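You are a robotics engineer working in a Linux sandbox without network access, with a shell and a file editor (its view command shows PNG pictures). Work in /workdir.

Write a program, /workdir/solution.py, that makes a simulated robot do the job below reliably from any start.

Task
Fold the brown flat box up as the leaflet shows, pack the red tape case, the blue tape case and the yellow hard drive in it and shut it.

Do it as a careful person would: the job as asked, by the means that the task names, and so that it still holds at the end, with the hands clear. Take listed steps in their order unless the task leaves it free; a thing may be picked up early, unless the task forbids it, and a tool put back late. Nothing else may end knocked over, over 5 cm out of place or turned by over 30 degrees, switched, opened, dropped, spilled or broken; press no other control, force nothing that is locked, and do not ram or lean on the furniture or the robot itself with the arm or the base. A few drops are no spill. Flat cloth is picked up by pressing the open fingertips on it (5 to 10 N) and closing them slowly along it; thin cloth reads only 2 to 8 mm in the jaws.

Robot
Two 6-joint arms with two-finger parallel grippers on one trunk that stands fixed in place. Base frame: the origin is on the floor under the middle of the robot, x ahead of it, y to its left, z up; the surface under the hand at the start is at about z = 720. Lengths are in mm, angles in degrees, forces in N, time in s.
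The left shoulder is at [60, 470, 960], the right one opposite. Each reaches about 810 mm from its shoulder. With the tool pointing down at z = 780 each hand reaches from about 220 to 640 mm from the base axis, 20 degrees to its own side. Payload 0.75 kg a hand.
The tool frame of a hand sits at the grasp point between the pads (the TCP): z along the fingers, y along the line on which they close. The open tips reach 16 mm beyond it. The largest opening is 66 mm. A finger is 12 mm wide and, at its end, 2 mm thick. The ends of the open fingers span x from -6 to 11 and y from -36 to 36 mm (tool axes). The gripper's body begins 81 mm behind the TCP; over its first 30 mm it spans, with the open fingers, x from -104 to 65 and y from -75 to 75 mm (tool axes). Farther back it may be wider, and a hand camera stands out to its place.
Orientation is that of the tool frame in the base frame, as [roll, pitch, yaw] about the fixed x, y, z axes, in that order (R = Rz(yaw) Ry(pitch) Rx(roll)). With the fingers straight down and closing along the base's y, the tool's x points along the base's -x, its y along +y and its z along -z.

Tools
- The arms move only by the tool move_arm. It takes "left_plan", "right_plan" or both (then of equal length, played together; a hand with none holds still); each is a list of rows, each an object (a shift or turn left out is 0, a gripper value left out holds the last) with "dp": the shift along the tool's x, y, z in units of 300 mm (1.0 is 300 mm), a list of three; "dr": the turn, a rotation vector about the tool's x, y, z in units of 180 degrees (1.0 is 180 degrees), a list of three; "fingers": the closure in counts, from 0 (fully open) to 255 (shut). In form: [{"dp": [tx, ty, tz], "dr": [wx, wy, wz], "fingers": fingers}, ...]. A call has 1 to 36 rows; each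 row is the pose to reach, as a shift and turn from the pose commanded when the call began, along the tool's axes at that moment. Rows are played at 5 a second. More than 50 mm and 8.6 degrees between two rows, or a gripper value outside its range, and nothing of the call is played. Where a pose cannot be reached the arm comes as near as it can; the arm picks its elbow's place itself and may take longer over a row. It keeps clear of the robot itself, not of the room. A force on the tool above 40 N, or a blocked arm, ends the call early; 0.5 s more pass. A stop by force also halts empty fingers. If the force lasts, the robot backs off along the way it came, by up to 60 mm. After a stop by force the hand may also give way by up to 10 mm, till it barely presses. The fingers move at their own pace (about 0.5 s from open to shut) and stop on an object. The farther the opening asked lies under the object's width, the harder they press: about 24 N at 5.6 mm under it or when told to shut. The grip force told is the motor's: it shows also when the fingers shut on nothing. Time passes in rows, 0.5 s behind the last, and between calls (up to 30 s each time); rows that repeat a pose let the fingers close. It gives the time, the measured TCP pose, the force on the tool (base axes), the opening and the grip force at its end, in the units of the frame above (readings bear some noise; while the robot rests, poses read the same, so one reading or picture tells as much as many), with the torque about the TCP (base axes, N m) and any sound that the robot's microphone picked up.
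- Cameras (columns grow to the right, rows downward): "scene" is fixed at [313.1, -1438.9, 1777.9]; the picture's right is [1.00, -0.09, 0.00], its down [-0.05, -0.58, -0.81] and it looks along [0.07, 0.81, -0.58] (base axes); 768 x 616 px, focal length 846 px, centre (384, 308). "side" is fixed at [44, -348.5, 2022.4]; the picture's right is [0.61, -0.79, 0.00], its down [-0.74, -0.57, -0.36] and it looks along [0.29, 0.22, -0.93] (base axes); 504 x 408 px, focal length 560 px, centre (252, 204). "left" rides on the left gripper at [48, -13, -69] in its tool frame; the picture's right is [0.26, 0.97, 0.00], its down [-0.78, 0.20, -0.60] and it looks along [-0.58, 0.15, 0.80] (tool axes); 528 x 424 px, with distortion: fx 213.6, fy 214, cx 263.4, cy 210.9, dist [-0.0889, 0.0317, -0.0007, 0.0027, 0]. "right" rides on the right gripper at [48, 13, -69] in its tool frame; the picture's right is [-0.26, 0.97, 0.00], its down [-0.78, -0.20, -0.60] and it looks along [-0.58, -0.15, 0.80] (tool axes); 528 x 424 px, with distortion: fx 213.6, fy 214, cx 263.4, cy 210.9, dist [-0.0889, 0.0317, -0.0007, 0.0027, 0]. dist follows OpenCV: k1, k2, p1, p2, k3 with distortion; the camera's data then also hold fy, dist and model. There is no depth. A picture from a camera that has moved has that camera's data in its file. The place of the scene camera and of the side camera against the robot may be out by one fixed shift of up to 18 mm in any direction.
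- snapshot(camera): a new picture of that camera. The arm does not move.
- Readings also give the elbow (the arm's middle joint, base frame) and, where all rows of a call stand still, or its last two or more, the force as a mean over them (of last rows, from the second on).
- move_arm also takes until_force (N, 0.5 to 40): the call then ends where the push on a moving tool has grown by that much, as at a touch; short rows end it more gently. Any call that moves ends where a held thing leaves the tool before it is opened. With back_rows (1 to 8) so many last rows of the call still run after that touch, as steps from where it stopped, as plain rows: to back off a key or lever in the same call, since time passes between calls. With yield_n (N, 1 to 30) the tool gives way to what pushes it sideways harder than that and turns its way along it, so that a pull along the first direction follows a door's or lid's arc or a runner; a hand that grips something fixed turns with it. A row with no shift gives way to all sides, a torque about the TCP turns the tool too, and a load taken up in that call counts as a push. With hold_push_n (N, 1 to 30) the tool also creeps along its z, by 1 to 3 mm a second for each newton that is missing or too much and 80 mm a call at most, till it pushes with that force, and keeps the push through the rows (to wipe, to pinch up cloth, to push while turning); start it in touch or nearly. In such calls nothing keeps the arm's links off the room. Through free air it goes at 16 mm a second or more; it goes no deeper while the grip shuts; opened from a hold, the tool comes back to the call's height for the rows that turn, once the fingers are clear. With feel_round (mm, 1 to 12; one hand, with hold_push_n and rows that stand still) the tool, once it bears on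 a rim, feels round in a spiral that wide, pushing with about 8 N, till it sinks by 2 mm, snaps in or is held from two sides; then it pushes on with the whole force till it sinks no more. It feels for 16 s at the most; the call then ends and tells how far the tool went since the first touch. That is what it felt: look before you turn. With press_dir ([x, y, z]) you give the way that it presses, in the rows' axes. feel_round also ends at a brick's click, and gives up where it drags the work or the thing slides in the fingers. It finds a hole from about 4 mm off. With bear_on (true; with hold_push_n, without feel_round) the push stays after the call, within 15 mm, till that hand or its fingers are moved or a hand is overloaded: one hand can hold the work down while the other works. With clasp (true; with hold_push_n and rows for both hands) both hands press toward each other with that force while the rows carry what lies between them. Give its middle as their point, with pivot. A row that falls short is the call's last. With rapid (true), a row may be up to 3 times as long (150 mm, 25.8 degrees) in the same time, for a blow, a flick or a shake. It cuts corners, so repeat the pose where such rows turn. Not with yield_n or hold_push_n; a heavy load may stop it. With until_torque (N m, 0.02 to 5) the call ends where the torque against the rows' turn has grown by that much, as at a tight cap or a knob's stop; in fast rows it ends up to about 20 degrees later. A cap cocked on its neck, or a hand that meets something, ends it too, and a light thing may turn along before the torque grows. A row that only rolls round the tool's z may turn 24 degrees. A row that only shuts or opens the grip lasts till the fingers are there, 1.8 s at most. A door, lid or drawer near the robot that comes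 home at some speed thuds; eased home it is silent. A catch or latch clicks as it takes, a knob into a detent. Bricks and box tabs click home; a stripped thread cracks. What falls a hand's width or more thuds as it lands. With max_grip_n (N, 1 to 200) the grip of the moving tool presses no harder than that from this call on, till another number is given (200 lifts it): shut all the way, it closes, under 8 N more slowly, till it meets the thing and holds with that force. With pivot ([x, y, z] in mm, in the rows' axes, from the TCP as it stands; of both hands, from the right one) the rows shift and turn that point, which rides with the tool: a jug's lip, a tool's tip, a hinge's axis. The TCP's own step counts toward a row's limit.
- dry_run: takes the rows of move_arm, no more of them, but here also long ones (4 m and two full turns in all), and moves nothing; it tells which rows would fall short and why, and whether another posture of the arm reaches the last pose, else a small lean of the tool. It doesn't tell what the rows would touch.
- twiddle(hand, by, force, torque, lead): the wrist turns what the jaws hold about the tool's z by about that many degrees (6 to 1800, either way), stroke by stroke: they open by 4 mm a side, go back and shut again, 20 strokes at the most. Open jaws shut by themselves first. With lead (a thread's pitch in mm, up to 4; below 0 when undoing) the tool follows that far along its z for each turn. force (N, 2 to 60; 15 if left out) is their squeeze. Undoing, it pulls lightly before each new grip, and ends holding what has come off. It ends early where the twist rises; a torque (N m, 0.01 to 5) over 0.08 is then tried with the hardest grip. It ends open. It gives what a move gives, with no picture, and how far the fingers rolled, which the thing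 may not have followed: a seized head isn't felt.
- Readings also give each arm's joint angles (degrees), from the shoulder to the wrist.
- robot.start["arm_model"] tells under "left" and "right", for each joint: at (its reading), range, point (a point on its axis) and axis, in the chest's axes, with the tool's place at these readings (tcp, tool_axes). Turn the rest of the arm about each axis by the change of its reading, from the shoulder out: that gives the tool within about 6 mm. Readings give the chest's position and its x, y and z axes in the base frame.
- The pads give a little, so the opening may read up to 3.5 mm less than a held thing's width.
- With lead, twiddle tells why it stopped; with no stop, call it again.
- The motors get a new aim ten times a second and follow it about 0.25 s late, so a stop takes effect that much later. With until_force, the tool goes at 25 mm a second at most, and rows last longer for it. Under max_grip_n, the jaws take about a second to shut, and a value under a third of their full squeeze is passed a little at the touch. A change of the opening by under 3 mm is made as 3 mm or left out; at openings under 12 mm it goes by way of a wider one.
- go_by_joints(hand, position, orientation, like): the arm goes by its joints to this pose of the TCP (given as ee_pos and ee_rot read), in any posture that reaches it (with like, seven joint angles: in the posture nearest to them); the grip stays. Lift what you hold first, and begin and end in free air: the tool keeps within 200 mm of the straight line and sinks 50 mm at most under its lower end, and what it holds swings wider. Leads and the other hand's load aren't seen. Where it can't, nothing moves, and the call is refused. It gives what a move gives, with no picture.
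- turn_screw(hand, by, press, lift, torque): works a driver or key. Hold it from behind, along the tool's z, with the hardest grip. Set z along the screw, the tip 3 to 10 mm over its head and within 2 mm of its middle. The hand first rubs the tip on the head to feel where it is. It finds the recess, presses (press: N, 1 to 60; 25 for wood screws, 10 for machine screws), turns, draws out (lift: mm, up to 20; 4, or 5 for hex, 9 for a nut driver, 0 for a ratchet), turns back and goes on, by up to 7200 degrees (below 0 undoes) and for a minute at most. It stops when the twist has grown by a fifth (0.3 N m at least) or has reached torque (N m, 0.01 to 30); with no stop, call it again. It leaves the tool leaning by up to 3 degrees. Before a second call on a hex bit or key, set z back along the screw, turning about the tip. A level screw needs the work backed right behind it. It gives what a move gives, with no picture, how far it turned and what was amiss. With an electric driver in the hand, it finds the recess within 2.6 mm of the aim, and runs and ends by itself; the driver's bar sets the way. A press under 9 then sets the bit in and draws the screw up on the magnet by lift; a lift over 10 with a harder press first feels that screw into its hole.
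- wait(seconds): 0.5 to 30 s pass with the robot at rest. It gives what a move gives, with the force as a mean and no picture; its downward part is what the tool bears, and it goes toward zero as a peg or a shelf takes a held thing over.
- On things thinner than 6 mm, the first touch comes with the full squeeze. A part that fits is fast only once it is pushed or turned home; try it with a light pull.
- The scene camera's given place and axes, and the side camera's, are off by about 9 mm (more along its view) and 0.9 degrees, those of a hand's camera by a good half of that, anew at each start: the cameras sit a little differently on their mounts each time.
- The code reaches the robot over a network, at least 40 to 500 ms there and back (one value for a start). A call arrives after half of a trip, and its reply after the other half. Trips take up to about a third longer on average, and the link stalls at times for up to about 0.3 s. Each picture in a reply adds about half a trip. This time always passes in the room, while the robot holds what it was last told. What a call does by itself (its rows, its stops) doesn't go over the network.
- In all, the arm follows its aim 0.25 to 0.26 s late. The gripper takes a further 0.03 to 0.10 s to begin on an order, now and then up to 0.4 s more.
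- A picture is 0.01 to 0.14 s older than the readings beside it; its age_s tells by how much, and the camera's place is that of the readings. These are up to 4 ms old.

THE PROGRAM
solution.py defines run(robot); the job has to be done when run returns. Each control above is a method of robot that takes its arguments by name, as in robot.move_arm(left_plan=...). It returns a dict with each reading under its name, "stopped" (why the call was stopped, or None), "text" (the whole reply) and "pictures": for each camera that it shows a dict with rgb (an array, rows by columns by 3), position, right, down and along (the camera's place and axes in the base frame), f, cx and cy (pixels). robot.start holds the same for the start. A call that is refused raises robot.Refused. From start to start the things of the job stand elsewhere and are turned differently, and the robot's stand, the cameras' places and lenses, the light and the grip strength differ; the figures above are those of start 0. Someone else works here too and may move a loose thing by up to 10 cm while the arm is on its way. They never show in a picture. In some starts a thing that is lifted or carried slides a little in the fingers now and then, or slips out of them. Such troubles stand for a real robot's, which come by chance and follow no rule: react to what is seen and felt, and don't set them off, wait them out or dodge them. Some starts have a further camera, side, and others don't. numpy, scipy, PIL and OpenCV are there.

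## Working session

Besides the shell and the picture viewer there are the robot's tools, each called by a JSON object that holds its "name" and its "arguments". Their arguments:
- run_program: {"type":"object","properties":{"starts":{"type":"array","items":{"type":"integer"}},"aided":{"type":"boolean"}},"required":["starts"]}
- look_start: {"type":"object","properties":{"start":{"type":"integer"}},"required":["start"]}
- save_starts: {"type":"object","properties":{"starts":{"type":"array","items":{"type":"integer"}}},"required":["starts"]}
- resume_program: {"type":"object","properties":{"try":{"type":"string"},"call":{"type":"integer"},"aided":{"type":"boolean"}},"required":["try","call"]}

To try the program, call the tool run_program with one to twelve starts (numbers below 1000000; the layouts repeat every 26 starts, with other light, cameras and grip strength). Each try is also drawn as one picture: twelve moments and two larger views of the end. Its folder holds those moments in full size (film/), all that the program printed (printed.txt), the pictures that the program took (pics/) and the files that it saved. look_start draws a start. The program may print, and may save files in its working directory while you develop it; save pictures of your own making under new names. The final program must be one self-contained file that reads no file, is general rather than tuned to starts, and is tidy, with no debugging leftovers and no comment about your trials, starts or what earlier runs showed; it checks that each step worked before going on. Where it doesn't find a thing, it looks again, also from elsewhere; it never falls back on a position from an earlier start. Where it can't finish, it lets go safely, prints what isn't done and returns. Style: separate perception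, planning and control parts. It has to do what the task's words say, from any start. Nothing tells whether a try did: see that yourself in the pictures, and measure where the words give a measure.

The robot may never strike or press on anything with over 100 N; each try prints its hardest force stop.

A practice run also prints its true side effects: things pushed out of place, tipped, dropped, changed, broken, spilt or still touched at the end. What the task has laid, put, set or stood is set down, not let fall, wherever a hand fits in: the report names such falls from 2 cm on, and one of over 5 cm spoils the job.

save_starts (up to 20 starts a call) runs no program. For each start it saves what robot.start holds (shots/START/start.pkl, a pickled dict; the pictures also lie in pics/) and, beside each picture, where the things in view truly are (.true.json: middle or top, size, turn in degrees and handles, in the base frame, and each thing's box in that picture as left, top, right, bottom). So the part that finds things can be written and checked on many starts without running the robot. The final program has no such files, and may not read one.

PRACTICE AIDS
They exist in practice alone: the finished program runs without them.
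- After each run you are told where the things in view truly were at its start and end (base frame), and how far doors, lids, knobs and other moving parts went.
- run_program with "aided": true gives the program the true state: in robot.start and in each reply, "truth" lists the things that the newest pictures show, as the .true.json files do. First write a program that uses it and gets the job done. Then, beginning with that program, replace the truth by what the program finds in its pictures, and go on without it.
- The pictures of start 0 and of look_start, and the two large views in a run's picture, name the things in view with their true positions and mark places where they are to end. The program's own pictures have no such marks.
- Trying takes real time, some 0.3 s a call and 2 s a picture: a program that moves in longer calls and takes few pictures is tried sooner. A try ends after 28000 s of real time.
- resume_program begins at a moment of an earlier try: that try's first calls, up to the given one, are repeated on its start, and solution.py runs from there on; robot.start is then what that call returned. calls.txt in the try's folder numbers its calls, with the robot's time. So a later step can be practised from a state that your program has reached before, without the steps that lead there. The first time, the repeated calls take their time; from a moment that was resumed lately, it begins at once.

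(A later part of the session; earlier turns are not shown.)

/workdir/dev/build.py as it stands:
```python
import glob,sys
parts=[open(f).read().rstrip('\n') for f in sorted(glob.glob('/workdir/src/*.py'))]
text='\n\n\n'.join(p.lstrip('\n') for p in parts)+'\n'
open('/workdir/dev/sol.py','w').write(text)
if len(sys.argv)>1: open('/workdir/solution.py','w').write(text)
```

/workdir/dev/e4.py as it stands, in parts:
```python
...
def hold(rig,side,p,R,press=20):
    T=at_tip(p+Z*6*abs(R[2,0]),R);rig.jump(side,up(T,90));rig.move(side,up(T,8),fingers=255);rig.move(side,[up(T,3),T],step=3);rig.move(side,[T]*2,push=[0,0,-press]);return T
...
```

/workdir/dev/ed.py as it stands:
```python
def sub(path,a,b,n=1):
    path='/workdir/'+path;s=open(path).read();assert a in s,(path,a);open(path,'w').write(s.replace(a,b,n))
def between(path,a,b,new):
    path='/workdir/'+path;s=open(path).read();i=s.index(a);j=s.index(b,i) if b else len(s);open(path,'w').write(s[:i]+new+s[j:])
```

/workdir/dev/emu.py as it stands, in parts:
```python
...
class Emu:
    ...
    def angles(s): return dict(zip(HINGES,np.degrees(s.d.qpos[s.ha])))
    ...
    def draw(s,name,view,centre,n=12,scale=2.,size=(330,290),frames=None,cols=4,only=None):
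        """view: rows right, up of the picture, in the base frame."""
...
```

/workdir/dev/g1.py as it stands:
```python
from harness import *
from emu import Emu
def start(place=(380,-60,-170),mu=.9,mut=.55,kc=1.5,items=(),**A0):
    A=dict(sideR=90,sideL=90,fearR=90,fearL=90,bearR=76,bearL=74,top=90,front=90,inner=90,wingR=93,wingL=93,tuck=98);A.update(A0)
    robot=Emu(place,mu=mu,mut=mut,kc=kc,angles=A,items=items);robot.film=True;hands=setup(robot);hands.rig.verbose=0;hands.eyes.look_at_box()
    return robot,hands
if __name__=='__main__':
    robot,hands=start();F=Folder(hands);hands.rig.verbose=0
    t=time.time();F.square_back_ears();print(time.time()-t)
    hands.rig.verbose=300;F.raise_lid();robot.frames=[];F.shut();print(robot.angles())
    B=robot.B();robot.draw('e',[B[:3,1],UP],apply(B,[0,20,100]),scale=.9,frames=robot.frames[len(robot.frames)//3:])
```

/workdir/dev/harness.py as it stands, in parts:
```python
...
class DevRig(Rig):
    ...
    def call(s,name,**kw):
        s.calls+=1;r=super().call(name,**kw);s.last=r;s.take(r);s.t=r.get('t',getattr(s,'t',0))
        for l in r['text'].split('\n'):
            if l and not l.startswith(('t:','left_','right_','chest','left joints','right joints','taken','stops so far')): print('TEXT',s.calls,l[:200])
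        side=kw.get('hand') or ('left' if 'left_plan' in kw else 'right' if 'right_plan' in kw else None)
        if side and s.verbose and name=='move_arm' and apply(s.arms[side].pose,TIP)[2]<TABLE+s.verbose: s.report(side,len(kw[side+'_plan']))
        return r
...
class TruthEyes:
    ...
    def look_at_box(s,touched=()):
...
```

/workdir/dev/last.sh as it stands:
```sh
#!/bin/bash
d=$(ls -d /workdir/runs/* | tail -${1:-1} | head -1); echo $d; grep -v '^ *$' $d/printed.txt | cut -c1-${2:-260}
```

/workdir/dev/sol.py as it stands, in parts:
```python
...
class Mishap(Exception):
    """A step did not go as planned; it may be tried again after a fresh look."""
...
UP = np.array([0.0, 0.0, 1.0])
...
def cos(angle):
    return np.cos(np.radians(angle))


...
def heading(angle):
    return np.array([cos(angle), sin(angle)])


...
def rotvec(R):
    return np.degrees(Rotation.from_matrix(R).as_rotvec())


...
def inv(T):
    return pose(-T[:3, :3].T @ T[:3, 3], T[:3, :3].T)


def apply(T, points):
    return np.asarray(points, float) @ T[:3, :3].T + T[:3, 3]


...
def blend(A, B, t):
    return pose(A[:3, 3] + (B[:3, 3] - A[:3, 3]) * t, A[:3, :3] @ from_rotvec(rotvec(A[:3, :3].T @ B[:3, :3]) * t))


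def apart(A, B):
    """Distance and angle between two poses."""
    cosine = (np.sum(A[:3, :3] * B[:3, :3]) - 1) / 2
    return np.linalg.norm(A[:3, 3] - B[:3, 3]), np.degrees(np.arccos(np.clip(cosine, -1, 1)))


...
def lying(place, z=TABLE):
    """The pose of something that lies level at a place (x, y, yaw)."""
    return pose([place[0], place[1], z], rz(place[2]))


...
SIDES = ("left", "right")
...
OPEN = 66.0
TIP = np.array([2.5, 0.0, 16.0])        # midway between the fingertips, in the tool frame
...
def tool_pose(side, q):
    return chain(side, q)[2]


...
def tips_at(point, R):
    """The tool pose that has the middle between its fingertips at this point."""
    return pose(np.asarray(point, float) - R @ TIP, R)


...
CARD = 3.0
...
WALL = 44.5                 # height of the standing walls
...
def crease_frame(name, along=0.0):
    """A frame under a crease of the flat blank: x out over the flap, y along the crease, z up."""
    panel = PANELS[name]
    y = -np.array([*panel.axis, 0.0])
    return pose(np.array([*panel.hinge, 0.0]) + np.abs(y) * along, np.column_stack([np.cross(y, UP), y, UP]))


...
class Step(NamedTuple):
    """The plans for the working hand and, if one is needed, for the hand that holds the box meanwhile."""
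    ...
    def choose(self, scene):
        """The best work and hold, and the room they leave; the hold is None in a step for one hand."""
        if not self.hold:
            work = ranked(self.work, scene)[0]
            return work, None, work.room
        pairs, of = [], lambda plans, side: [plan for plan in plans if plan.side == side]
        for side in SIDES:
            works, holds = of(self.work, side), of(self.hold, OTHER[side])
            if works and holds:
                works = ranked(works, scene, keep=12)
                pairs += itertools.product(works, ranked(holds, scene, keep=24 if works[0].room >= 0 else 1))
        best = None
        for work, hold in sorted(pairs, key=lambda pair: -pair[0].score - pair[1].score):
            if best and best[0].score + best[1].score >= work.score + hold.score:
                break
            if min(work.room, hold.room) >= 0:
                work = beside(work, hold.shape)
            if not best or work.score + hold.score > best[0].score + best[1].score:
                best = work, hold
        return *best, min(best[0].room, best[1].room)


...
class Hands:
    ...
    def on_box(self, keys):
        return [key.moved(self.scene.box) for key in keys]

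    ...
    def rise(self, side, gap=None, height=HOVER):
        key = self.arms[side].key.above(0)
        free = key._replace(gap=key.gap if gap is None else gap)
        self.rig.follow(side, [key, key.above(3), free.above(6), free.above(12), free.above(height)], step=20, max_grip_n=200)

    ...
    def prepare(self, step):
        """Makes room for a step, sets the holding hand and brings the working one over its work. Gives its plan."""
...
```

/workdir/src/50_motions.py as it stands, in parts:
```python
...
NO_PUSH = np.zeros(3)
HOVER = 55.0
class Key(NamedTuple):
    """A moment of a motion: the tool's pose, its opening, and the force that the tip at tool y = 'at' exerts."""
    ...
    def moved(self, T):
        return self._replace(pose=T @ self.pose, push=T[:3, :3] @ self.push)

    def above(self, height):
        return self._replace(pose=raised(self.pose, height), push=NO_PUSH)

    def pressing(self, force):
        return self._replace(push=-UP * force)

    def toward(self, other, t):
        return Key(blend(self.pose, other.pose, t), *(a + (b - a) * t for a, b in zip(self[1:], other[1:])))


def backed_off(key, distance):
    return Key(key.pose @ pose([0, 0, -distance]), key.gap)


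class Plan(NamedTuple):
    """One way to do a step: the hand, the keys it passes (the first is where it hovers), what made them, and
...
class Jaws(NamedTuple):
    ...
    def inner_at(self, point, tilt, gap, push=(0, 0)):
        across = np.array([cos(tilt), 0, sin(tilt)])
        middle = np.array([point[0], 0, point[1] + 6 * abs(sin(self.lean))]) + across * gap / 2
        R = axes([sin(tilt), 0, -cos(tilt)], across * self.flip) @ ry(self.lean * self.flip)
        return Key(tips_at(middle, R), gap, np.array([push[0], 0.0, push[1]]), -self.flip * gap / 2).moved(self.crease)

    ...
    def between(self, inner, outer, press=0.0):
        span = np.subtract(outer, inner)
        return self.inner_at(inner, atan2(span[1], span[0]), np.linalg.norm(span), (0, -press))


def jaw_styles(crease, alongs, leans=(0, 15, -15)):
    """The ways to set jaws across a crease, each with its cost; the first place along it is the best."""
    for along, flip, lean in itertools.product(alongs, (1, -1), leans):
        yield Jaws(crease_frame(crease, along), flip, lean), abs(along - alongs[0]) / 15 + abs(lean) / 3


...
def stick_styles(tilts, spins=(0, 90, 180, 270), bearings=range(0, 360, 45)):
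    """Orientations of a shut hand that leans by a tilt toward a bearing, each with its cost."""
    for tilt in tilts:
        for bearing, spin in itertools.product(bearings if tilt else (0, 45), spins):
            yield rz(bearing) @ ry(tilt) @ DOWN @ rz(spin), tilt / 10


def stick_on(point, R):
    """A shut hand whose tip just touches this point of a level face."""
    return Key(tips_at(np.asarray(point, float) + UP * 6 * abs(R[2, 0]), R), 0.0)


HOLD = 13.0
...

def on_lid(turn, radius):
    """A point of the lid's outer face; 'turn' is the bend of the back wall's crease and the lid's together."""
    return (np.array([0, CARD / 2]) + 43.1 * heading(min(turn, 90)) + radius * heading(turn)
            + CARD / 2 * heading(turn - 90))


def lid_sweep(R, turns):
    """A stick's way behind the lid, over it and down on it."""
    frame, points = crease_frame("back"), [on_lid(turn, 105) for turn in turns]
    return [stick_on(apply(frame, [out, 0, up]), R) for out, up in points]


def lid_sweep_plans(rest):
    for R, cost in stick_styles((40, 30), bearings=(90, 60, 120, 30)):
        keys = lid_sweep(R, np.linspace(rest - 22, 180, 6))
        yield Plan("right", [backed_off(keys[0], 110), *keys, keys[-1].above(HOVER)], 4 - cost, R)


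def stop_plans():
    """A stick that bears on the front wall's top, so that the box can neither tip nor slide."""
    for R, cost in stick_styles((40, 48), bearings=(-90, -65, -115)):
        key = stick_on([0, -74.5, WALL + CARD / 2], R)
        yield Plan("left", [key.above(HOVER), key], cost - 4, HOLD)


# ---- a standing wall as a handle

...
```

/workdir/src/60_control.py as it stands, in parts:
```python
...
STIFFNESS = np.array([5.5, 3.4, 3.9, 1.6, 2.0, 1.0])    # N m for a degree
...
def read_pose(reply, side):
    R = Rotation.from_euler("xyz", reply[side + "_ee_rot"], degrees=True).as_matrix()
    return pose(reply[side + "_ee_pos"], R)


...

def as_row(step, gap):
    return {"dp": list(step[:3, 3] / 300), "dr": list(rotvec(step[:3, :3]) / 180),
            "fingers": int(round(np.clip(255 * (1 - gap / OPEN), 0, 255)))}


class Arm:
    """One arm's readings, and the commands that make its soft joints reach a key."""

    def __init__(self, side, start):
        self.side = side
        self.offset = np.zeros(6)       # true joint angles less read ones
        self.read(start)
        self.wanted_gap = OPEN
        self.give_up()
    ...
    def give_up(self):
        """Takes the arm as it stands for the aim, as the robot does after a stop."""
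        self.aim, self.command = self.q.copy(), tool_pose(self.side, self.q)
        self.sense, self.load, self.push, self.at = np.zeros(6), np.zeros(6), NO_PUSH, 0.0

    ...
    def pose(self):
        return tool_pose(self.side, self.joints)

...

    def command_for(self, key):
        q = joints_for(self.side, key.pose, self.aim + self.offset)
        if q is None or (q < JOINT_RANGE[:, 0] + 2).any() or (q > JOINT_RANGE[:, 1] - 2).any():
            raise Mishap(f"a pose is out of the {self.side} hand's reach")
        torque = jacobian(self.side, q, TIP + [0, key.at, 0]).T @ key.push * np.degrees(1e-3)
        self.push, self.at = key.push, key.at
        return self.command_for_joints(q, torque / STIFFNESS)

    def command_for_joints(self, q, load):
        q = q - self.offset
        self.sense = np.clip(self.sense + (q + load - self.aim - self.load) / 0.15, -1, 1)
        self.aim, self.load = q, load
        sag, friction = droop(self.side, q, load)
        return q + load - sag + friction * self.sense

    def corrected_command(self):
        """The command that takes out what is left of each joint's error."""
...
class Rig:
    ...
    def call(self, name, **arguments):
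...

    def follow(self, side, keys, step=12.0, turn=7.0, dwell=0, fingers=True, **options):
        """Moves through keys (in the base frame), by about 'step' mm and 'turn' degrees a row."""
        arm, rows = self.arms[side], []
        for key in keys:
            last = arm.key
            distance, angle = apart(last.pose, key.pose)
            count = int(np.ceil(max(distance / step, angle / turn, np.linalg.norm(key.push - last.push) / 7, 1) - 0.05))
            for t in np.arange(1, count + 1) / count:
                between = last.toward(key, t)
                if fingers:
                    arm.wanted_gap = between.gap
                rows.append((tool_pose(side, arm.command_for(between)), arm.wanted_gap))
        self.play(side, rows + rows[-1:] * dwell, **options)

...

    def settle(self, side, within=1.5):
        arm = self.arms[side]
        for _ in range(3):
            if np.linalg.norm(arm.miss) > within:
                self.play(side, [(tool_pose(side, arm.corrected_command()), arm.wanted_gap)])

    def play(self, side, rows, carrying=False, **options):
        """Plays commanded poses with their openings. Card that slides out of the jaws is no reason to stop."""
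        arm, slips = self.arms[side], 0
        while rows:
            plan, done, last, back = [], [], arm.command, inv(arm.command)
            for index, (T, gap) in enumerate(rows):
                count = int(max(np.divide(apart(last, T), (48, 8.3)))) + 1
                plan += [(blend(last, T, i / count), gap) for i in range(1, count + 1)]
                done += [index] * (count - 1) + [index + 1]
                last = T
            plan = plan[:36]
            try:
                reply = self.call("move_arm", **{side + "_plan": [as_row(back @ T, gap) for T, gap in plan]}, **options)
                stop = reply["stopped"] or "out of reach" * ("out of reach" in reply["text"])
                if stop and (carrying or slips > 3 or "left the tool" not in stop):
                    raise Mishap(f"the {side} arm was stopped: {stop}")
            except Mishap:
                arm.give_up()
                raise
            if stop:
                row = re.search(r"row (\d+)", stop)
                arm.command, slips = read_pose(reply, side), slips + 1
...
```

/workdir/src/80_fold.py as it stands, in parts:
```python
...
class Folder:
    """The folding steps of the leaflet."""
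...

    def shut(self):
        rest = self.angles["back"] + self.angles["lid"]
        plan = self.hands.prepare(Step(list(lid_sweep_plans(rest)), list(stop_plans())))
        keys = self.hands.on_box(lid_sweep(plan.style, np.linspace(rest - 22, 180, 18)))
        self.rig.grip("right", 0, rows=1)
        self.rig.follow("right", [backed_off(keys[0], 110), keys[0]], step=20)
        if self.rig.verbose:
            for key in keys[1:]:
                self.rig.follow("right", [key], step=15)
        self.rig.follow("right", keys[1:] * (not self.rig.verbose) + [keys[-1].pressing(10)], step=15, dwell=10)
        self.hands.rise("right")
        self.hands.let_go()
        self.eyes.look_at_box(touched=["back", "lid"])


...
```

```bash
cd /workdir; dev/last.sh 1 200 | tail -62
```

```text
/workdir/runs/042_start17
686 look box [375, 58] -144.0 in=98 rbe=86
698 look box [374, 58] -144.0 
740 look box [433, -3] -175.0 lbe=83
754 look box [433, -3] -175.0 lbe=91
saved square at call 754 t 994.7
755 l8 tip [43 1 76] miss [-1 -0 1] F [0 -0 -2] gap 0 | box [433, -3] -175.0 
762 l4 tip [0 -1 9] miss [0 -1 -2] F [4 -4 3] gap 0 | box [433, -3] -175.0 
763 l4 tip [0 -0 3] miss [-0 0 0] F [-5 6 18] gap 0 | box [433, -3] -175.0 
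769 r1 tip [93 199 75] miss [-3 -2 1] F [1 1 2] gap 28 | box [433, -3] -175.0 
770 r4 tip [96 202 19] miss [-0 -0 1] F [-0 0 2] gap 28 | box [433, -3] -175.0 
771 r3 tip [97 202 18] miss [1 0 -0] F [2 1 4] gap 2 | box [433, -3] -175.0 rw=90
772 r21 tip [96 103 123] miss [1 -1 -2] F [5 6 -5] gap 2 | box [433, -3] -175.0 ba=67 li=3
773 r8 tip [96 166 89] miss [1 -4 1] F [-3 -6 -2] gap 2 | box [433, -2] -175.0 ba=34
774 r2 tip [94 168 88] miss [-1 -1 0] F [-3 -3 -3] gap 28 | box [433, -2] -175.0 ba=27 li=-0
775 r3 tip [95 169 133] miss [-0 -0 0] F [-0 0 -3] gap 28 | box [433, -2] -175.0 
779 look box [433, -2] -175.0 
780 l8 tip [1 -2 72] miss [1 -2 -1] F [-1 2 -3] gap 0 | box [433, -3] -175.0 
saved lid at call 780 t 1028.0
786 l4 tip [0 -76 51] miss [0 -2 -3] F [2 -1 2] gap 0 | box [433, -3] -175.0 
787 l4 tip [0 -76 46] miss [-0 -1 0] F [-0 0 22] gap 0 | box [434, -3] -175.0 
795 r1 tip [-1 295 100] miss [-1 1 -2] F [-1 0 1] gap 0 | box [434, -3] -175.0 
796 r7 tip [-1 225 18] miss [-1 1 1] F [2 1 2] gap 0 | box [434, -3] -175.0 
797 r2 tip [1 221 42] miss [1 1 -2] F [-3 -1 -4] gap 0 | box [434, -3] -175.0 
798 r2 tip [2 212 66] miss [2 1 -3] F [-1 2 -3] gap 0 | box [434, -3] -175.0 ba=34
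799 r2 tip [-1 198 90] miss [-0 1 -1] F [1 1 -3] gap 0 | box [434, -3] -175.0 ba=41
800 r2 tip [-0 181 110] miss [-0 1 -2] F [1 0 -3] gap 0 | box [434, -3] -175.0 tilt1 ba=47 li=4
801 r2 tip [-0 161 127] miss [-0 1 -2] F [1 1 -3] gap 0 | box [434, -3] -175.0 tilt2 ba=53
802 r2 tip [2 139 140] miss [1 2 -1] F [-0 1 -3] gap 0 | box [434, -3] -175.0 tilt2 fr=91 ba=62 li=6
803 r2 tip [-2 114 149] miss [-1 2 -1] F [4 4 1] gap 0 | box [434, -3] -175.0 tilt2 ba=71 rbe=88
804 r2 tip [-1 87 153] miss [-1 2 -0] F [4 4 -0] gap 0 | box [434, -3] -175.0 tilt2 ba=81
805 r2 tip [-1 67 152] miss [-1 2 -0] F [4 4 1] gap 0 | box [434, -3] -175.0 tilt2 ba=89
806 r2 tip [-2 49 148] miss [-2 3 -0] F [4 5 1] gap 0 | box [434, -3] -175.0 tilt3 li=15
807 r2 tip [-2 32 141] miss [-3 3 -1] F [4 5 2] gap 0 | box [434, -3] -175.0 tilt3 li=25
808 r2 tip [-2 16 130] miss [-2 3 -1] F [5 6 2] gap 0 | box [434, -3] -175.0 tilt3 li=35
809 r2 tip [-3 3 118] miss [-3 3 -1] F [4 5 1] gap 0 | box [434, -3] -175.0 tilt3 li=45
810 r2 tip [-3 -9 103] miss [-3 3 -0] F [4 5 2] gap 0 | box [434, -3] -175.0 tilt2 li=56
811 r2 tip [-2 -19 87] miss [-2 2 0] F [4 6 2] gap 0 | box [434, -3] -175.0 tilt2 li=67
812 r2 tip [-2 -24 69] miss [-2 2 1] F [4 5 4] gap 0 | box [434, -3] -175.0 tilt2 li=78
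813 r2 tip [-2 -27 50] miss [-2 1 0] F [4 5 4] gap 0 | box [434, -3] -175.0 tilt2 li=90
814 r12 tip [-0 -26 44] miss [-0 3 -6] F [-6 -3 12] gap 0 | box [434, -3] -175.0 li=92
815 r8 tip [0 -28 104] miss [0 0 -1] F [1 1 -2] gap 0 | box [434, -3] -175.0 ba=83 li=69
816 l8 tip [-1 -77 116] miss [-2 -1 0] F [0 -0 -2] gap 0 | box [434, -3] -175.0 
820 look box [434, -3] -175.0 
saved shut at call 820 t 1067.4
825 look box [434, -1] -175.0 
{'front': 89.4, 'top': 82.3, 'inner': 96.7, 'back': 83.1, 'lid': 67.5, 'tuck': 97.8, 'right side': 89.6, 'right front ear': 89.5, 'right back ear': 89.0, 'right wing': 90.2, 'left side': 90.4, 'left f
```

```bash
cd /workdir
cd dev; python3 - <<'E'
from ed import *
between('src/50_motions.py','def on_lid(','def lid_sweep(','''def on_lid(turn, radius):
    """A point of the lid's outer face; 'turn' is the bend of the back wall's crease and the lid's together."""
    return (np.array([0, CARD / 2]) + 43.1 * heading(min(turn, 90)) + radius * heading(turn)
            + CARD / 2 * heading(turn - 90))


''')
sub('src/50_motions.py','''keys = lid_sweep(R, np.linspace(rest - 22, 180, 6))''','''keys = lid_sweep(R, np.linspace(rest - 22, AJAR, 6))''')
sub('src/50_motions.py','''def lid_sweep(R''','''AJAR = 169.0        # here the wings are in, and the tuck flap does not yet meet the front wall


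def lid_sweep(R''')
sub('src/50_motions.py','''# ---- a standing wall''','''TUCK_RADIUS, TUCK_IN = 23.0, 104.0


def tuck_way(R, turn, tuck):
    """A stick bends the tuck flap in under the lid, and takes it down behind the front wall."""
    keys, frame = [], crease_frame("back")
    way = [(turn - 2, tuck - 28, 0), (turn, tuck, 0), ((turn + 158) / 2, (tuck + TUCK_IN) / 2, 9), (159, TUCK_IN, 13),
           (163, TUCK_IN, 13), (168, TUCK_IN - 1, 13)]
    for lid, bend, force in way:
        out, up = (np.array([3.5, CARD / 2 + 43]) + 143 * heading(lid) + TUCK_RADIUS * heading(lid + bend)
                   + (CARD / 2 + 1) * heading(lid + bend - 90))
        push = force * heading(lid + bend + 90) + force / 6 * heading(lid + bend)
        keys.append(Key(tips_at(apply(frame, [out, 0, up]), R), 0.0, frame[:3, :3] @ [push[0], 0, push[1]]))
    return keys


def tuck_plans(turn, tuck):
    for R, cost in stick_styles((48, 40), (0, 180), (-90, -70, -110)):
        keys = tuck_way(R, turn, tuck)
        yield Plan("left", [backed_off(keys[0], 40), *keys[::2], keys[-1], backed_off(keys[-1], 40)], 4.8 - cost, R)


def backstop_plans():
    """A stick that stands behind the back wall, so that the box cannot slide away."""
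    for R, cost in stick_styles((35, 45), (0, 180), (90, 70, 110)):
        key = Key(tips_at([0, 84.5, 26], R), 0.0)
        yield Plan("right", [key.above(HOVER + 10), key], cost - 3.5)


def lid_press_plans():
    for R, cost in stick_styles((0, 20, 35)):
        key = stick_on([0, -48, WALL + CARD / 2], R)
        yield from (Plan(side, [key.above(HOVER + 25), key], cost) for side in SIDES)


# ---- a standing wall''')
between('src/80_fold.py','    def shut','\n\nHOLDS','''    def lid_turn(self):
        return self.angles["back"] + self.angles["lid"]

    def lower_lid(self):
        rest = self.lid_turn()
        R = self.hands.prepare(Step(list(lid_sweep_plans(rest)), list(stop_plans()))).style
        way = lambda *span: self.hands.on_box(lid_sweep(R, np.linspace(*span)))
        keys = way(rest - 22, 142, 14)
        self.rig.grip("right", 0, rows=1)
        self.rig.follow("right", [backed_off(keys[0], 110), *keys], step=20)
        self.hands.hold, key = None, self.rig.arms["left"].key.above(0)
        self.rig.follow("left", [key, key.above(4), backed_off(key.above(4), 70)], step=20)
        self.rig.follow("right", way(142, AJAR, 4), dwell=15)
        self.rig.follow("right", way(AJAR, 130, 5), step=15)
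        self.hands.rise("right")
        self.angles.update(back=83.0, lid=62.0)
        self.eyes.look_at_box(touched=["back", "lid"])

    def tuck_in(self):
        turn, tuck = self.lid_turn(), self.angles["tuck"]
        R = self.hands.prepare(Step(list(tuck_plans(turn, tuck)), list(backstop_plans()))).style
        keys, stop = self.hands.on_box(tuck_way(R, self.lid_turn(), self.angles["tuck"])), self.rig.arms["right"].key
        self.rig.grip("left", 0, rows=1)
        self.rig.follow("left", [backed_off(keys[0], 40), *keys[:2]], step=15)
        for key in keys[2:]:
            self.rig.follow_both({"left": [key], "right": [stop._replace(push=-key.push * [1, 1, 0])]}, step=6)
        free = keys[-1]._replace(push=NO_PUSH)
        self.rig.follow_both({"left": [free, backed_off(free, 40)], "right": [stop, backed_off(stop, 40)]})
        self.hands.hold = None
        self.angles.update(back=86.0, lid=80.0, tuck=95.0)
        self.eyes.look_at_box(touched=["back", "lid", "tuck"])

    def press_lid(self):
        plan = self.hands.prepare(Step(list(lid_press_plans())))
        key = self.hands.on_box(plan.keys)[-1]
        self.rig.grip(plan.side, 0, rows=1)
        self.rig.follow(plan.side, [key.above(HOVER + 25), key.above(35)], step=20)
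        self.rig.follow(plan.side, [key.above(20).pressing(6), key.pressing(14)], step=5)
        self.rig.call("wait", seconds=20)
        self.hands.rise(plan.side)
        self.angles.update(back=88.0, lid=91.0, tuck=88.0)
        self.eyes.look_at_box(touched=["back", "lid", "tuck"])
''')
between('src/60_control.py','    def follow(','    def settle','''    def follow(self, side, keys, **options):
        self.follow_both({side: keys}, **options)

    def follow_both(self, ways, step=12.0, turn=7.0, dwell=0, fingers=True, **options):
        """Moves the hands in time through their keys (in the base frame), by about 'step' mm and 'turn' degrees a row."""
        rows = []
        for keys in zip(*ways.values()):
            legs = [(self.arms[side], self.arms[side].key, key) for side, key in zip(ways, keys)]
            size = max(max(*np.divide(apart(last.pose, key.pose), (step, turn)), np.linalg.norm(key.push - last.push) / 7)
                       for _, last, key in legs)
            count = int(np.ceil(max(size, 1) - 0.05))
            for t in np.arange(1, count + 1) / count:
                rows.append({arm.side: arm.row_for(last.toward(key, t), fingers) for arm, last, key in legs})
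        self.play(rows + rows[-1:] * dwell, **options)

    def grip(self, side, gap, force=200, rows=3):
        arm = self.arms[side]
        arm.wanted_gap = gap
        self.play([{side: Row(arm.command, gap)}] * rows, max_grip_n=force)

''')
between('src/60_control.py','    def settle',None,'''    def settle(self, side, within=1.5):
        arm = self.arms[side]
        for _ in range(3):
            if np.linalg.norm(arm.miss) > within:
                self.play([{side: Row(tool_pose(side, arm.corrected_command()), arm.wanted_gap)}])

    def play(self, rows, carrying=False, **options):
        """Plays rows, each a Row for every hand that moves. Card that slides out of the jaws is no reason to stop."""
        arms, slips = [self.arms[side] for side in rows[0]], 0
        while rows:
            plan, done = playable(rows, {arm.side: arm.command for arm in arms})
            plans = {arm.side + "_plan": [row[arm.side].seen_from(arm.command) for row in plan] for arm in arms}
            try:
                reply = self.call("move_arm", **plans, **options)
                stop = reply["stopped"] or "out of reach" * ("out of reach" in reply["text"])
                if stop and (carrying or slips > 3 or "left the tool" not in stop):
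                    raise Mishap(f"a move ended early: {stop}")
            except Mishap:
                for arm in arms:
                    arm.give_up()
                raise
            for arm in arms:
                arm.command = read_pose(reply, arm.side) if stop else plan[-1][arm.side].command
            stopped_in = re.search(r"row (\\d+)", stop)
            rows = rows[done[int(stopped_in[1]) - 1 if stopped_in else len(plan)]:]
            slips += bool(stop)
''')
between('src/60_control.py','def as_row','class Arm','''class Row(NamedTuple):
    """What one hand is told for a fifth of a second."""
    command: np.ndarray
    gap: float

    def seen_from(self, start):
        step = inv(start) @ self.command
        return {"dp": list(step[:3, 3] / 300), "dr": list(rotvec(step[:3, :3]) / 180),
                "fingers": int(round(np.clip(255 * (1 - self.gap / OPEN), 0, 255)))}


def playable(rows, last):
    """The rows of one call, with long ones divided, and how many of the given rows are done before each."""
    plan, done = [], [0]
    for index, row in enumerate(rows):
        count = 1 + int(max(max(np.divide(apart(last[side], row[side].command), (48, 8.3))) for side in row))
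        plan += [{side: Row(blend(last[side], command, i / count), gap) for side, (command, gap) in row.items()}
                 for i in range(1, count + 1)]
        done += [index] * (count - 1) + [index + 1]
        last = {side: row[side].command for side in row}
    return plan[:36], done


''')
sub('src/60_control.py','''    def command_for(self, key):
''','''    def row_for(self, key, fingers):
''')
sub('src/60_control.py','''        self.push, self.at = key.push, key.at
        return self.command_for_joints(q, torque / STIFFNESS)
''','''        self.push, self.at, self.wanted_gap = key.push, key.at, key.gap if fingers else self.wanted_gap
        return Row(tool_pose(self.side, self.command_for_joints(q, torque / STIFFNESS)), self.wanted_gap)
''')
sub('dev/harness.py','''        side=kw.get('hand') or ('left' if 'left_plan' in kw else 'right' if 'right_plan' in kw else None)
        if side and s.verbose''','''        for side in SIDES:
          if side+'_plan' in kw and s.verbose''')
E
python3 build.py; cat > g2.py <<'E'
from g1 import *
def items(place): return [(apply(lying(place),[x,0,11.2]),place[2]+90,sz) for x,sz in((-54,(79,54,16)),(54,(79,54,16)),(0,(90,48,16)))]
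if __name__=='__main__':
    place=(380,-60,-170)
    robot,hands=start(place,items=items(place),bearR=90,bearL=90,back=35,tuck=55);F=Folder(hands);hands.rig.verbose=0
    F.lower_lid();hands.rig.verbose=300;robot.frames=[];F.tuck_in();fr=robot.frames;robot.frames=[];F.press_lid();print({k:round(v) for k,v in robot.angles().items()})
    B=robot.B();robot.draw('e',[B[:3,1],UP],apply(B,[0,0,80]),scale=1.3,frames=fr[-50:])
E
timeout 550 python3 g2.py
```

```text
15 look box [379, -51] -170.2 fr=90 to=89 in=90 ba=60 li=50 tu=57 rs=90 rfe=90 rbe=90 rw=93 ls=90 lfe=90 lbe=90 lw=93
18 r4 tip [-15 65 132] miss [-15 -19 98] F [0 -1 8] gap -2 | box [382, -51] -172.0 ba=0 li=99 tu=111Traceback (most recent call last):
  File "/workdir/dev/g2.py", line 6, in <module>
    F.lower_lid();hands.rig.verbose=300;robot.frames=[];F.tuck_in();fr=robot.frames;robot.frames=[];F.press_lid();print({k:round(v) for k,v in robot.angles().items()})
                                                        ~~~~~~~~~^^
  File "/workdir/dev/sol.py", line 1505, in tuck_in
    R = self.hands.prepare(Step(list(tuck_plans(turn, tuck)), list(backstop_plans()))).style
        ~~~~~~~~~~~~~~~~~~^^^^^^^^^^^^^^^^^^^^^^^^^^^^^^^^^^^^^^^^^^^^^^^^^^^^^^^^^^^^
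  File "/workdir/dev/sol.py", line 1237, in prepare
    if hold and not self.take_hold(hold, planned):
                    ~~~~~~~~~~~~~~^^^^^^^^^^^^^^^
  File "/workdir/dev/sol.py", line 1255, in take_hold
    self.land(choice.plan.side, self.on_box(choice.plan.keys)[-1], press=choice.plan.style or 0, within=4)
    ~~~~~~~~~^^^^^^^^^^^^^^^^^^^^^^^^^^^^^^^^^^^^^^^^^^^^^^^^^^^^^^^^^^^^^^^^^^^^^^^^^^^^^^^^^^^^^^^^^^^^^
  File "/workdir/dev/sol.py", line 1186, in land
    self.rig.follow(side, [key.above(HOVER), key.above(8)], step=20, max_grip_n=200)
    ~~~~~~~~~~~~~~~^^^^^^^^^^^^^^^^^^^^^^^^^^^^^^^^^^^^^^^^^^^^^^^^^^^^^^^^^^^^^^^^^
  File "/workdir/dev/sol.py", line 1104, in follow
    self.follow_both({side: keys}, **options)
    ~~~~~~~~~~~~~~~~^^^^^^^^^^^^^^^^^^^^^^^^^
  File "/workdir/dev/sol.py", line 1116, in follow_both
    self.play(rows + rows[-1:] * dwell, **options)
    ~~~~~~~~~^^^^^^^^^^^^^^^^^^^^^^^^^^^^^^^^^^^^^
  File "/workdir/dev/sol.py", line 1139, in play
    raise Mishap(f"a move ended early: {stop}")
sol.Mishap: a move ended early: force limit in row 1
```

```bash
cd /workdir/dev; cat > g2.py <<'E'
from g1 import *
def items(place): return [(apply(lying(place),[x,0,11.2]),place[2]+90,sz) for x,sz in((-54,(79,54,16)),(54,(79,54,16)),(0,(90,48,16)))]
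if __name__=='__main__':
    place=(380,-60,-170)
    robot,hands=start(place,items=items(place),bearR=90,bearL=90,back=35,tuck=55);F=Folder(hands);hands.rig.verbose=300
    F.lower_lid();fr=robot.frames
    for f in fr[-75::3]: print('%.1f'%f[0],*['%s %.0f'%(k,f[3][k]) for k in('back','lid','tuck','bearR','wingR')])
    B=robot.B();robot.draw('e',[B[:3,1],UP],apply(B,[0,0,80]),scale=1.3,frames=fr[-70:-10])
E
timeout 550 python3 g2.py
```

```text
4 l2 tip [0 -74 105] miss [0 0 -0] F [0 0 0] gap -2 | box [379, -59] -170.0 fr=90 to=89 in=90 ba=32 tu=55 rs=90 rfe=90 rbe=90 rw=93 ls=90 lfe=90 lbe=90 lw=93
5 l4 tip [-1 -74 59] miss [-1 1 1] F [0 0 0] gap -2 | box [379, -59] -170.0 
6 l4 tip [0 -76 47] miss [-0 -1 -3] F [-3 -3 19] gap -2 | box [380, -59] -170.1 
9 r1 tip [-0 294 108] miss [-0 0 -0] F [0 0 0] gap -2 | box [380, -59] -170.1 
10 r28 tip [0 -4 110] miss [1 1 -1] F [1 3 1] gap -2 | box [380, -60] -170.1 ba=91 li=51
11 l7 tip [-18 -113 108] miss [-0 0 0] F [0 0 0] gap -2 | box [380, -57] -170.0 
12 r22 tip [0 -23 68] miss [-1 -0 2] F [1 1 2] gap -2 | box [380, -56] -170.0 li=77
13 r9 tip [0 18 126] miss [-1 1 -0] F [-0 1 -0] gap -2 | box [379, -52] -170.1 ba=74 li=57
14 r7 tip [-0 19 181] miss [-1 1 0] F [-0 0 0] gap -2 | box [379, -51] -170.2 ba=60 li=50
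15 look box [379, -51] -170.2 
14.0 back 70 lid 10 tuck 55 bearR 90 wingR 93
14.6 back 86 lid 11 tuck 55 bearR 90 wingR 93
15.2 back 91 lid 35 tuck 55 bearR 90 wingR 93
15.8 back 91 lid 51 tuck 55 bearR 90 wingR 93
16.4 back 91 lid 51 tuck 55 bearR 90 wingR 93
17.0 back 90 lid 50 tuck 55 bearR 90 wingR 93
17.6 back 90 lid 50 tuck 55 bearR 90 wingR 93
18.2 back 90 lid 50 tuck 55 bearR 90 wingR 93
18.8 back 90 lid 50 tuck 55 bearR 90 wingR 93
19.4 back 90 lid 61 tuck 55 bearR 90 wingR 93
20.0 back 90 lid 75 tuck 55 bearR 90 wingR 93
20.6 back 90 lid 77 tuck 55 bearR 90 wingR 93
21.2 back 90 lid 77 tuck 55 bearR 90 wingR 93
21.8 back 90 lid 77 tuck 55 bearR 90 wingR 93
22.4 back 90 lid 77 tuck 55 bearR 90 wingR 93
23.0 back 90 lid 77 tuck 55 bearR 90 wingR 93
23.6 back 90 lid 77 tuck 55 bearR 90 wingR 93
24.2 back 90 lid 77 tuck 55 bearR 90 wingR 93
24.8 back 87 lid 66 tuck 55 bearR 90 wingR 93
25.4 back 80 lid 59 tuck 55 bearR 89 wingR 93
26.0 back 74 lid 57 tuck 55 bearR 90 wingR 93
26.6 back 74 lid 57 tuck 55 bearR 90 wingR 93
27.2 back 73 lid 57 tuck 55 bearR 90 wingR 93
27.8 back 68 lid 54 tuck 55 bearR 90 wingR 93
28.4 back 60 lid 51 tuck 57 bearR 90 wingR 93
```

View /workdir/viz/e.png

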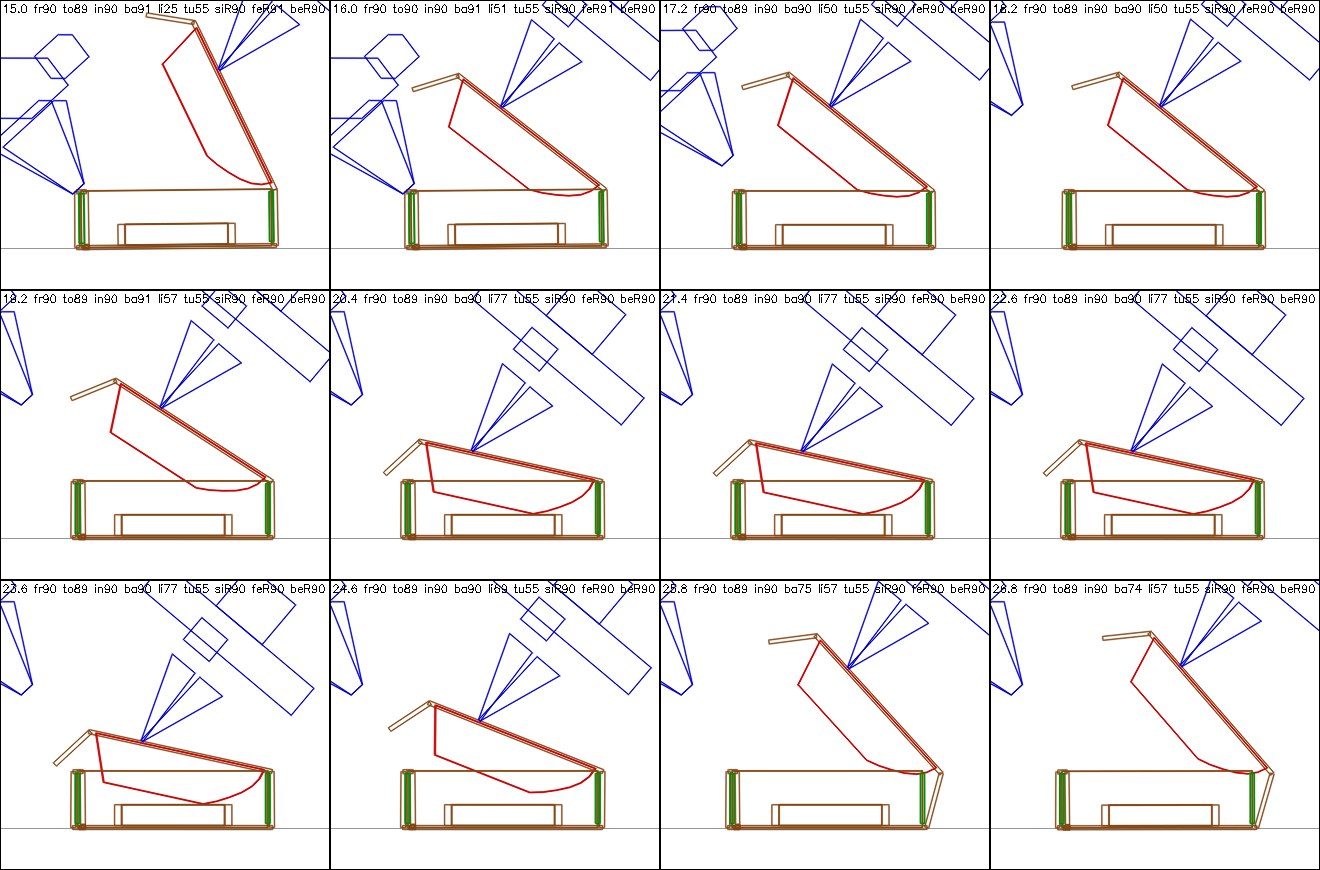

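```bash
cd /workdir/dev; python3 - <<'E'
from ed import *
between('src/50_motions.py','AJAR = ','def lid_press_plans','''AJAR = 160.0        # here the wings are in, and the tuck flap can still pass over the front wall
LID_MOMENT = 320.0  # N mm


def lid_sweep(jaws, turns):
    """One fingertip takes the lid over, and slides toward its crease; the other comes to stand behind the back wall."""
    keys, tilt = [], -36
    for turn in turns:
        radius = np.interp(turn, [95, 130], [105, 45])
        gap = np.interp(turn, [105, 135], [0, (CARD / 2 + 1 - on_lid(AJAR, 45)[0]) / cos(tilt)])
        keys.append(jaws.inner_at(on_lid(turn, radius), tilt, gap, LID_MOMENT / radius * heading(turn + 90)))
    return keys


def lid_sweep_plans(rest):
    for jaws, cost in jaw_styles("back", (0,)):
        keys = lid_sweep(jaws, np.linspace(rest - 22, AJAR, 6))
        yield Plan("right", [backed_off(keys[0], 110), *keys, backed_off(keys[-1], 50)], cost, jaws)


TUCK_RADIUS, TUCK_IN = 23.0, 104.0


def on_tuck(R, turn, bend, force=0.0):
    """A stick that pushes on the tuck flap's outer face."""
    frame, along = crease_frame("back"), turn + bend
    out, up = (np.array([0, WALL]) + 143 * heading(turn) + TUCK_RADIUS * heading(along) + CARD * heading(along - 90))
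    push = force * heading(along + 90)
    return Key(tips_at(apply(frame, [out, 0, up]), R), 0.0, frame[:3, :3] @ [push[0], 0, push[1]])


def stop_plans(tuck):
    """A stick that bears on the front wall's top, so that the box can neither tip nor slide. It can also tuck in."""
    for R, cost in stick_styles((48, 40), (0, 180), (-90, -70, -110)):
        key, tucking = stick_on([0, -74.5, WALL + CARD / 2], R), [on_tuck(R, AJAR, bend) for bend in (tuck - 30, TUCK_IN)]
        yield Plan("left", [key.above(HOVER), backed_off(key, 70), *tucking, key], 4.8 - cost, HOLD)


''')
between('src/80_fold.py','    def lower_lid','    def press_lid','''    def lower_lid(self):
        hands, rig, rest = self.hands, self.rig, self.lid_turn()
        jaws = hands.prepare(Step(list(lid_sweep_plans(rest)), list(stop_plans(self.angles["tuck"])))).style
        way = lambda *span: hands.on_box(lid_sweep(jaws, np.linspace(*span)))
        keys, R, stop = way(rest - 22, 145, 16), hands.hold.keys[-1].pose[:3, :3], rig.arms["left"].key.above(0)
        rig.grip("right", 0, rows=1)
        rig.follow("right", [backed_off(keys[0], 110), keys[0].above(0), *keys[1:]], step=15)
        hands.hold = None
        rig.follow("left", [stop, stop.above(4), backed_off(stop.above(4), 70)], step=20)
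        rig.follow("right", way(145, AJAR, 3))
        self.tuck_in(R, way(AJAR, AJAR, 1)[0])
        self.angles.update(back=86.0, lid=80.0, tuck=95.0)
        self.eyes.look_at_box(touched=["back", "lid", "tuck"])

    def tuck_in(self, R, backstop):
        """The left hand bends the tuck flap in and down, against the right one. The box goes where that one yields."""
        rig, rest, box = self.rig, self.angles["tuck"], self.scene.box
        right, across = rig.arms["right"], box[:3, 1]

        def push(*moments):
            for moment in moments:
                key = on_tuck(R, *moment).moved(box)
                rig.follow_both({"left": [key], "right": [backstop._replace(push=-across * (key.push @ across))]}, step=6)

        clear = on_tuck(R, AJAR, rest - 30).moved(box)
        rig.follow("left", [backed_off(clear, 30), clear], step=20)
        push((AJAR, rest), (AJAR, (rest + TUCK_IN) / 2, 10), (AJAR, TUCK_IN, 13))
        for _ in range(4):
            box = pose(across * (right.miss @ across)) @ self.scene.box
            error = apply(on_tuck(R, AJAR, TUCK_IN).moved(box).pose, TIP) - apply(rig.arms["left"].pose, TIP)
            print("tuck error", error @ box[:3, :3])
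            if abs(error @ across) < 1.5:
                break
            rig.nudge({"left": across * (error @ across) * 0.7, "right": -across * (error @ across) * 0.7})
        rig.nudge({"left": -UP * 22}, rows=5)
        rig.arms["left"].give_up()
        right.give_up()
        rig.follow_both({side: [backed_off(arm.key, 45)] for side, arm in rig.arms.items()})

''')
sub('src/60_control.py','''    def settle(''','''    def nudge(self, shifts, rows=1):
        """Shifts the commands of the hands as they stand."""
        self.play([{side: Row(pose(shift * t) @ self.arms[side].command, self.arms[side].wanted_gap)
                    for side, shift in shifts.items()} for t in np.arange(1, rows + 1) / rows])

    def settle(''')
E
python3 build.py; cat > g2.py <<'E'
from g1 import *
def items(place): return [(apply(lying(place),[x,0,11.2]),place[2]+90,sz) for x,sz in((-54,(79,54,16)),(54,(79,54,16)),(0,(90,48,16)))]
if __name__=='__main__':
    place=(380,-60,-170)
    robot,hands=start(place,items=items(place),bearR=90,bearL=90,back=35,tuck=55);F=Folder(hands);hands.rig.verbose=300
    try:F.lower_lid();fr=robot.frames;robot.frames=[];F.press_lid();print({k:round(v) for k,v in robot.angles().items()})
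    except Mishap as e: print(e);fr=robot.frames
    B=robot.B();robot.draw('e',[B[:3,1],UP],apply(B,[0,0,80]),scale=1.3,frames=fr[-80:])
E
timeout 550 python3 g2.py
```

```text
4 l2 tip [0 -74 105] miss [0 0 -0] F [0 0 0] gap -2 | box [379, -59] -170.0 fr=90 to=89 in=90 ba=32 tu=55 rs=90 rfe=90 rbe=90 rw=93 ls=90 lfe=90 lbe=90 lw=93
5 l4 tip [0 -74 58] miss [0 0 0] F [0 0 0] gap -2 | box [379, -59] -170.0 
6 l4 tip [1 -77 45] miss [1 -3 -5] F [-1 -1 10] gap -2 | box [379, -60] -170.0 
9 r1 tip [-0 288 113] miss [-0 0 -0] F [0 0 0] gap -2 | box [379, -60] -170.0 
10 r36 tip [-1 63 65] miss [-1 1 9] F [0 0 7] gap 55 | box [379, -60] -170.0 ba=90 li=45
11 r1 tip [-1 60 58] miss [-1 -3 3] F [-1 0 6] gap 55 | box [379, -59] -169.8 li=54
12 l7 tip [-18 -123 101] miss [0 0 0] F [0 0 0] gap -2 | box [379, -60] -169.8 
13 r3 tip [-1 55 50] miss [-1 -2 4] F [1 3 11] gap 55 | box [379, -59] -169.8 li=65
14 l4 tip [-0 -81 94] miss [-0 -0 0] F [0 0 0] gap -2 | box [379, -59] -169.8 
15 l2 tip [-0 -77 85] miss [-0 1 3] F [0 -1 2] gap -2 | box [380, -59] -169.8 tu=66
15 r2 tip [-1 56 49] miss [-1 -2 4] F [1 2 -1] gap 55 | box [380, -59] -169.8 
16 l2 tip [-0 -71 74] miss [0 0 -1] F [-0 -6 3] gap -2 | box [379, -59] -169.6 li=68 tu=85
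16 r2 tip [-1 56 49] miss [-1 -2 4] F [0 9 3] gap 55 | box [379, -59] -169.6 
17 l2 tip [-0 -56 76] miss [0 3 5] F [1 -11 4] gap -2 | box [378, -56] -169.9 ba=85 tu=112
17 r2 tip [-2 58 50] miss [-1 -2 4] F [0 11 -4] gap 56 | box [378, -56] -169.9 
tuck error [-0.2 -5.7 -5.3]
18 l1 tip [-0 -56 77] miss [0 4 6] F [2 -11 5] gap -2 | box [378, -56] -170.2 
18 r1 tip [-2 58 50] miss [-1 -2 4] F [1 10 1] gap 56 | box [378, -56] -170.2 
tuck error [-0.  -6.1 -5.9]
19 l1 tip [-0 -61 73] miss [2 1 3] F [2 -8 4] gap -2 | box [378, -58] -169.3 li=72 tu=101
19 r1 tip [-3 58 50] miss [-2 0 5] F [-0 7 -3] gap 55 | box [378, -58] -169.3 
tuck error [-1.6 -0.5 -2.6]
20 l5 tip [-0 -64 58] miss [-1 -1 -13] F [3 -9 3] gap -2 | box [380, -59] -170.3 li=78
21 l4 tip [-7 -100 92] miss [-1 6 5] F [0 0 0] gap -2 | box [387, -68] -170.3 ba=67 li=53 tu=61
21 r4 tip [-3 68 110] miss [-6 -7 24] F [-0 1 -0] gap 54 | box [387, -68] -170.3 
22 look box [387, -68] -170.3 
28 r1 tip [-2 -43 128] miss [-1 1 2] F [0 0 1] gap -2 | box [373, -32] -175.0 ba=82 li=61
29 r4 tip [-2 -67 87] miss [-0 -5 6] F [0 -3 3] gap -2 | box [373, -47] -174.7 ba=85 li=71 tu=73
30 r7 tip [-1 -83 43] miss [3 -1 -3] F [-2 -4 11] gap -2 | box [372, -67] -174.5 ba=90 li=83 tu=56
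32 r8 tip [-1 -85 102] miss [2 -2 1] F [-0 1 0] gap -2 | box [373, -69] -174.7 ba=66 li=58 tu=61
33 look box [373, -69] -174.7 
{'front': 90, 'top': 89, 'inner': 90, 'back': 66, 'lid': 58, 'tuck': 61, 'sideR': 91, 'fearR': 90, 'bearR': 90, 'wingR': 93, 'sideL': 91, 'fearL': 90, 'bearL': 90, 'wingL': 93}
```

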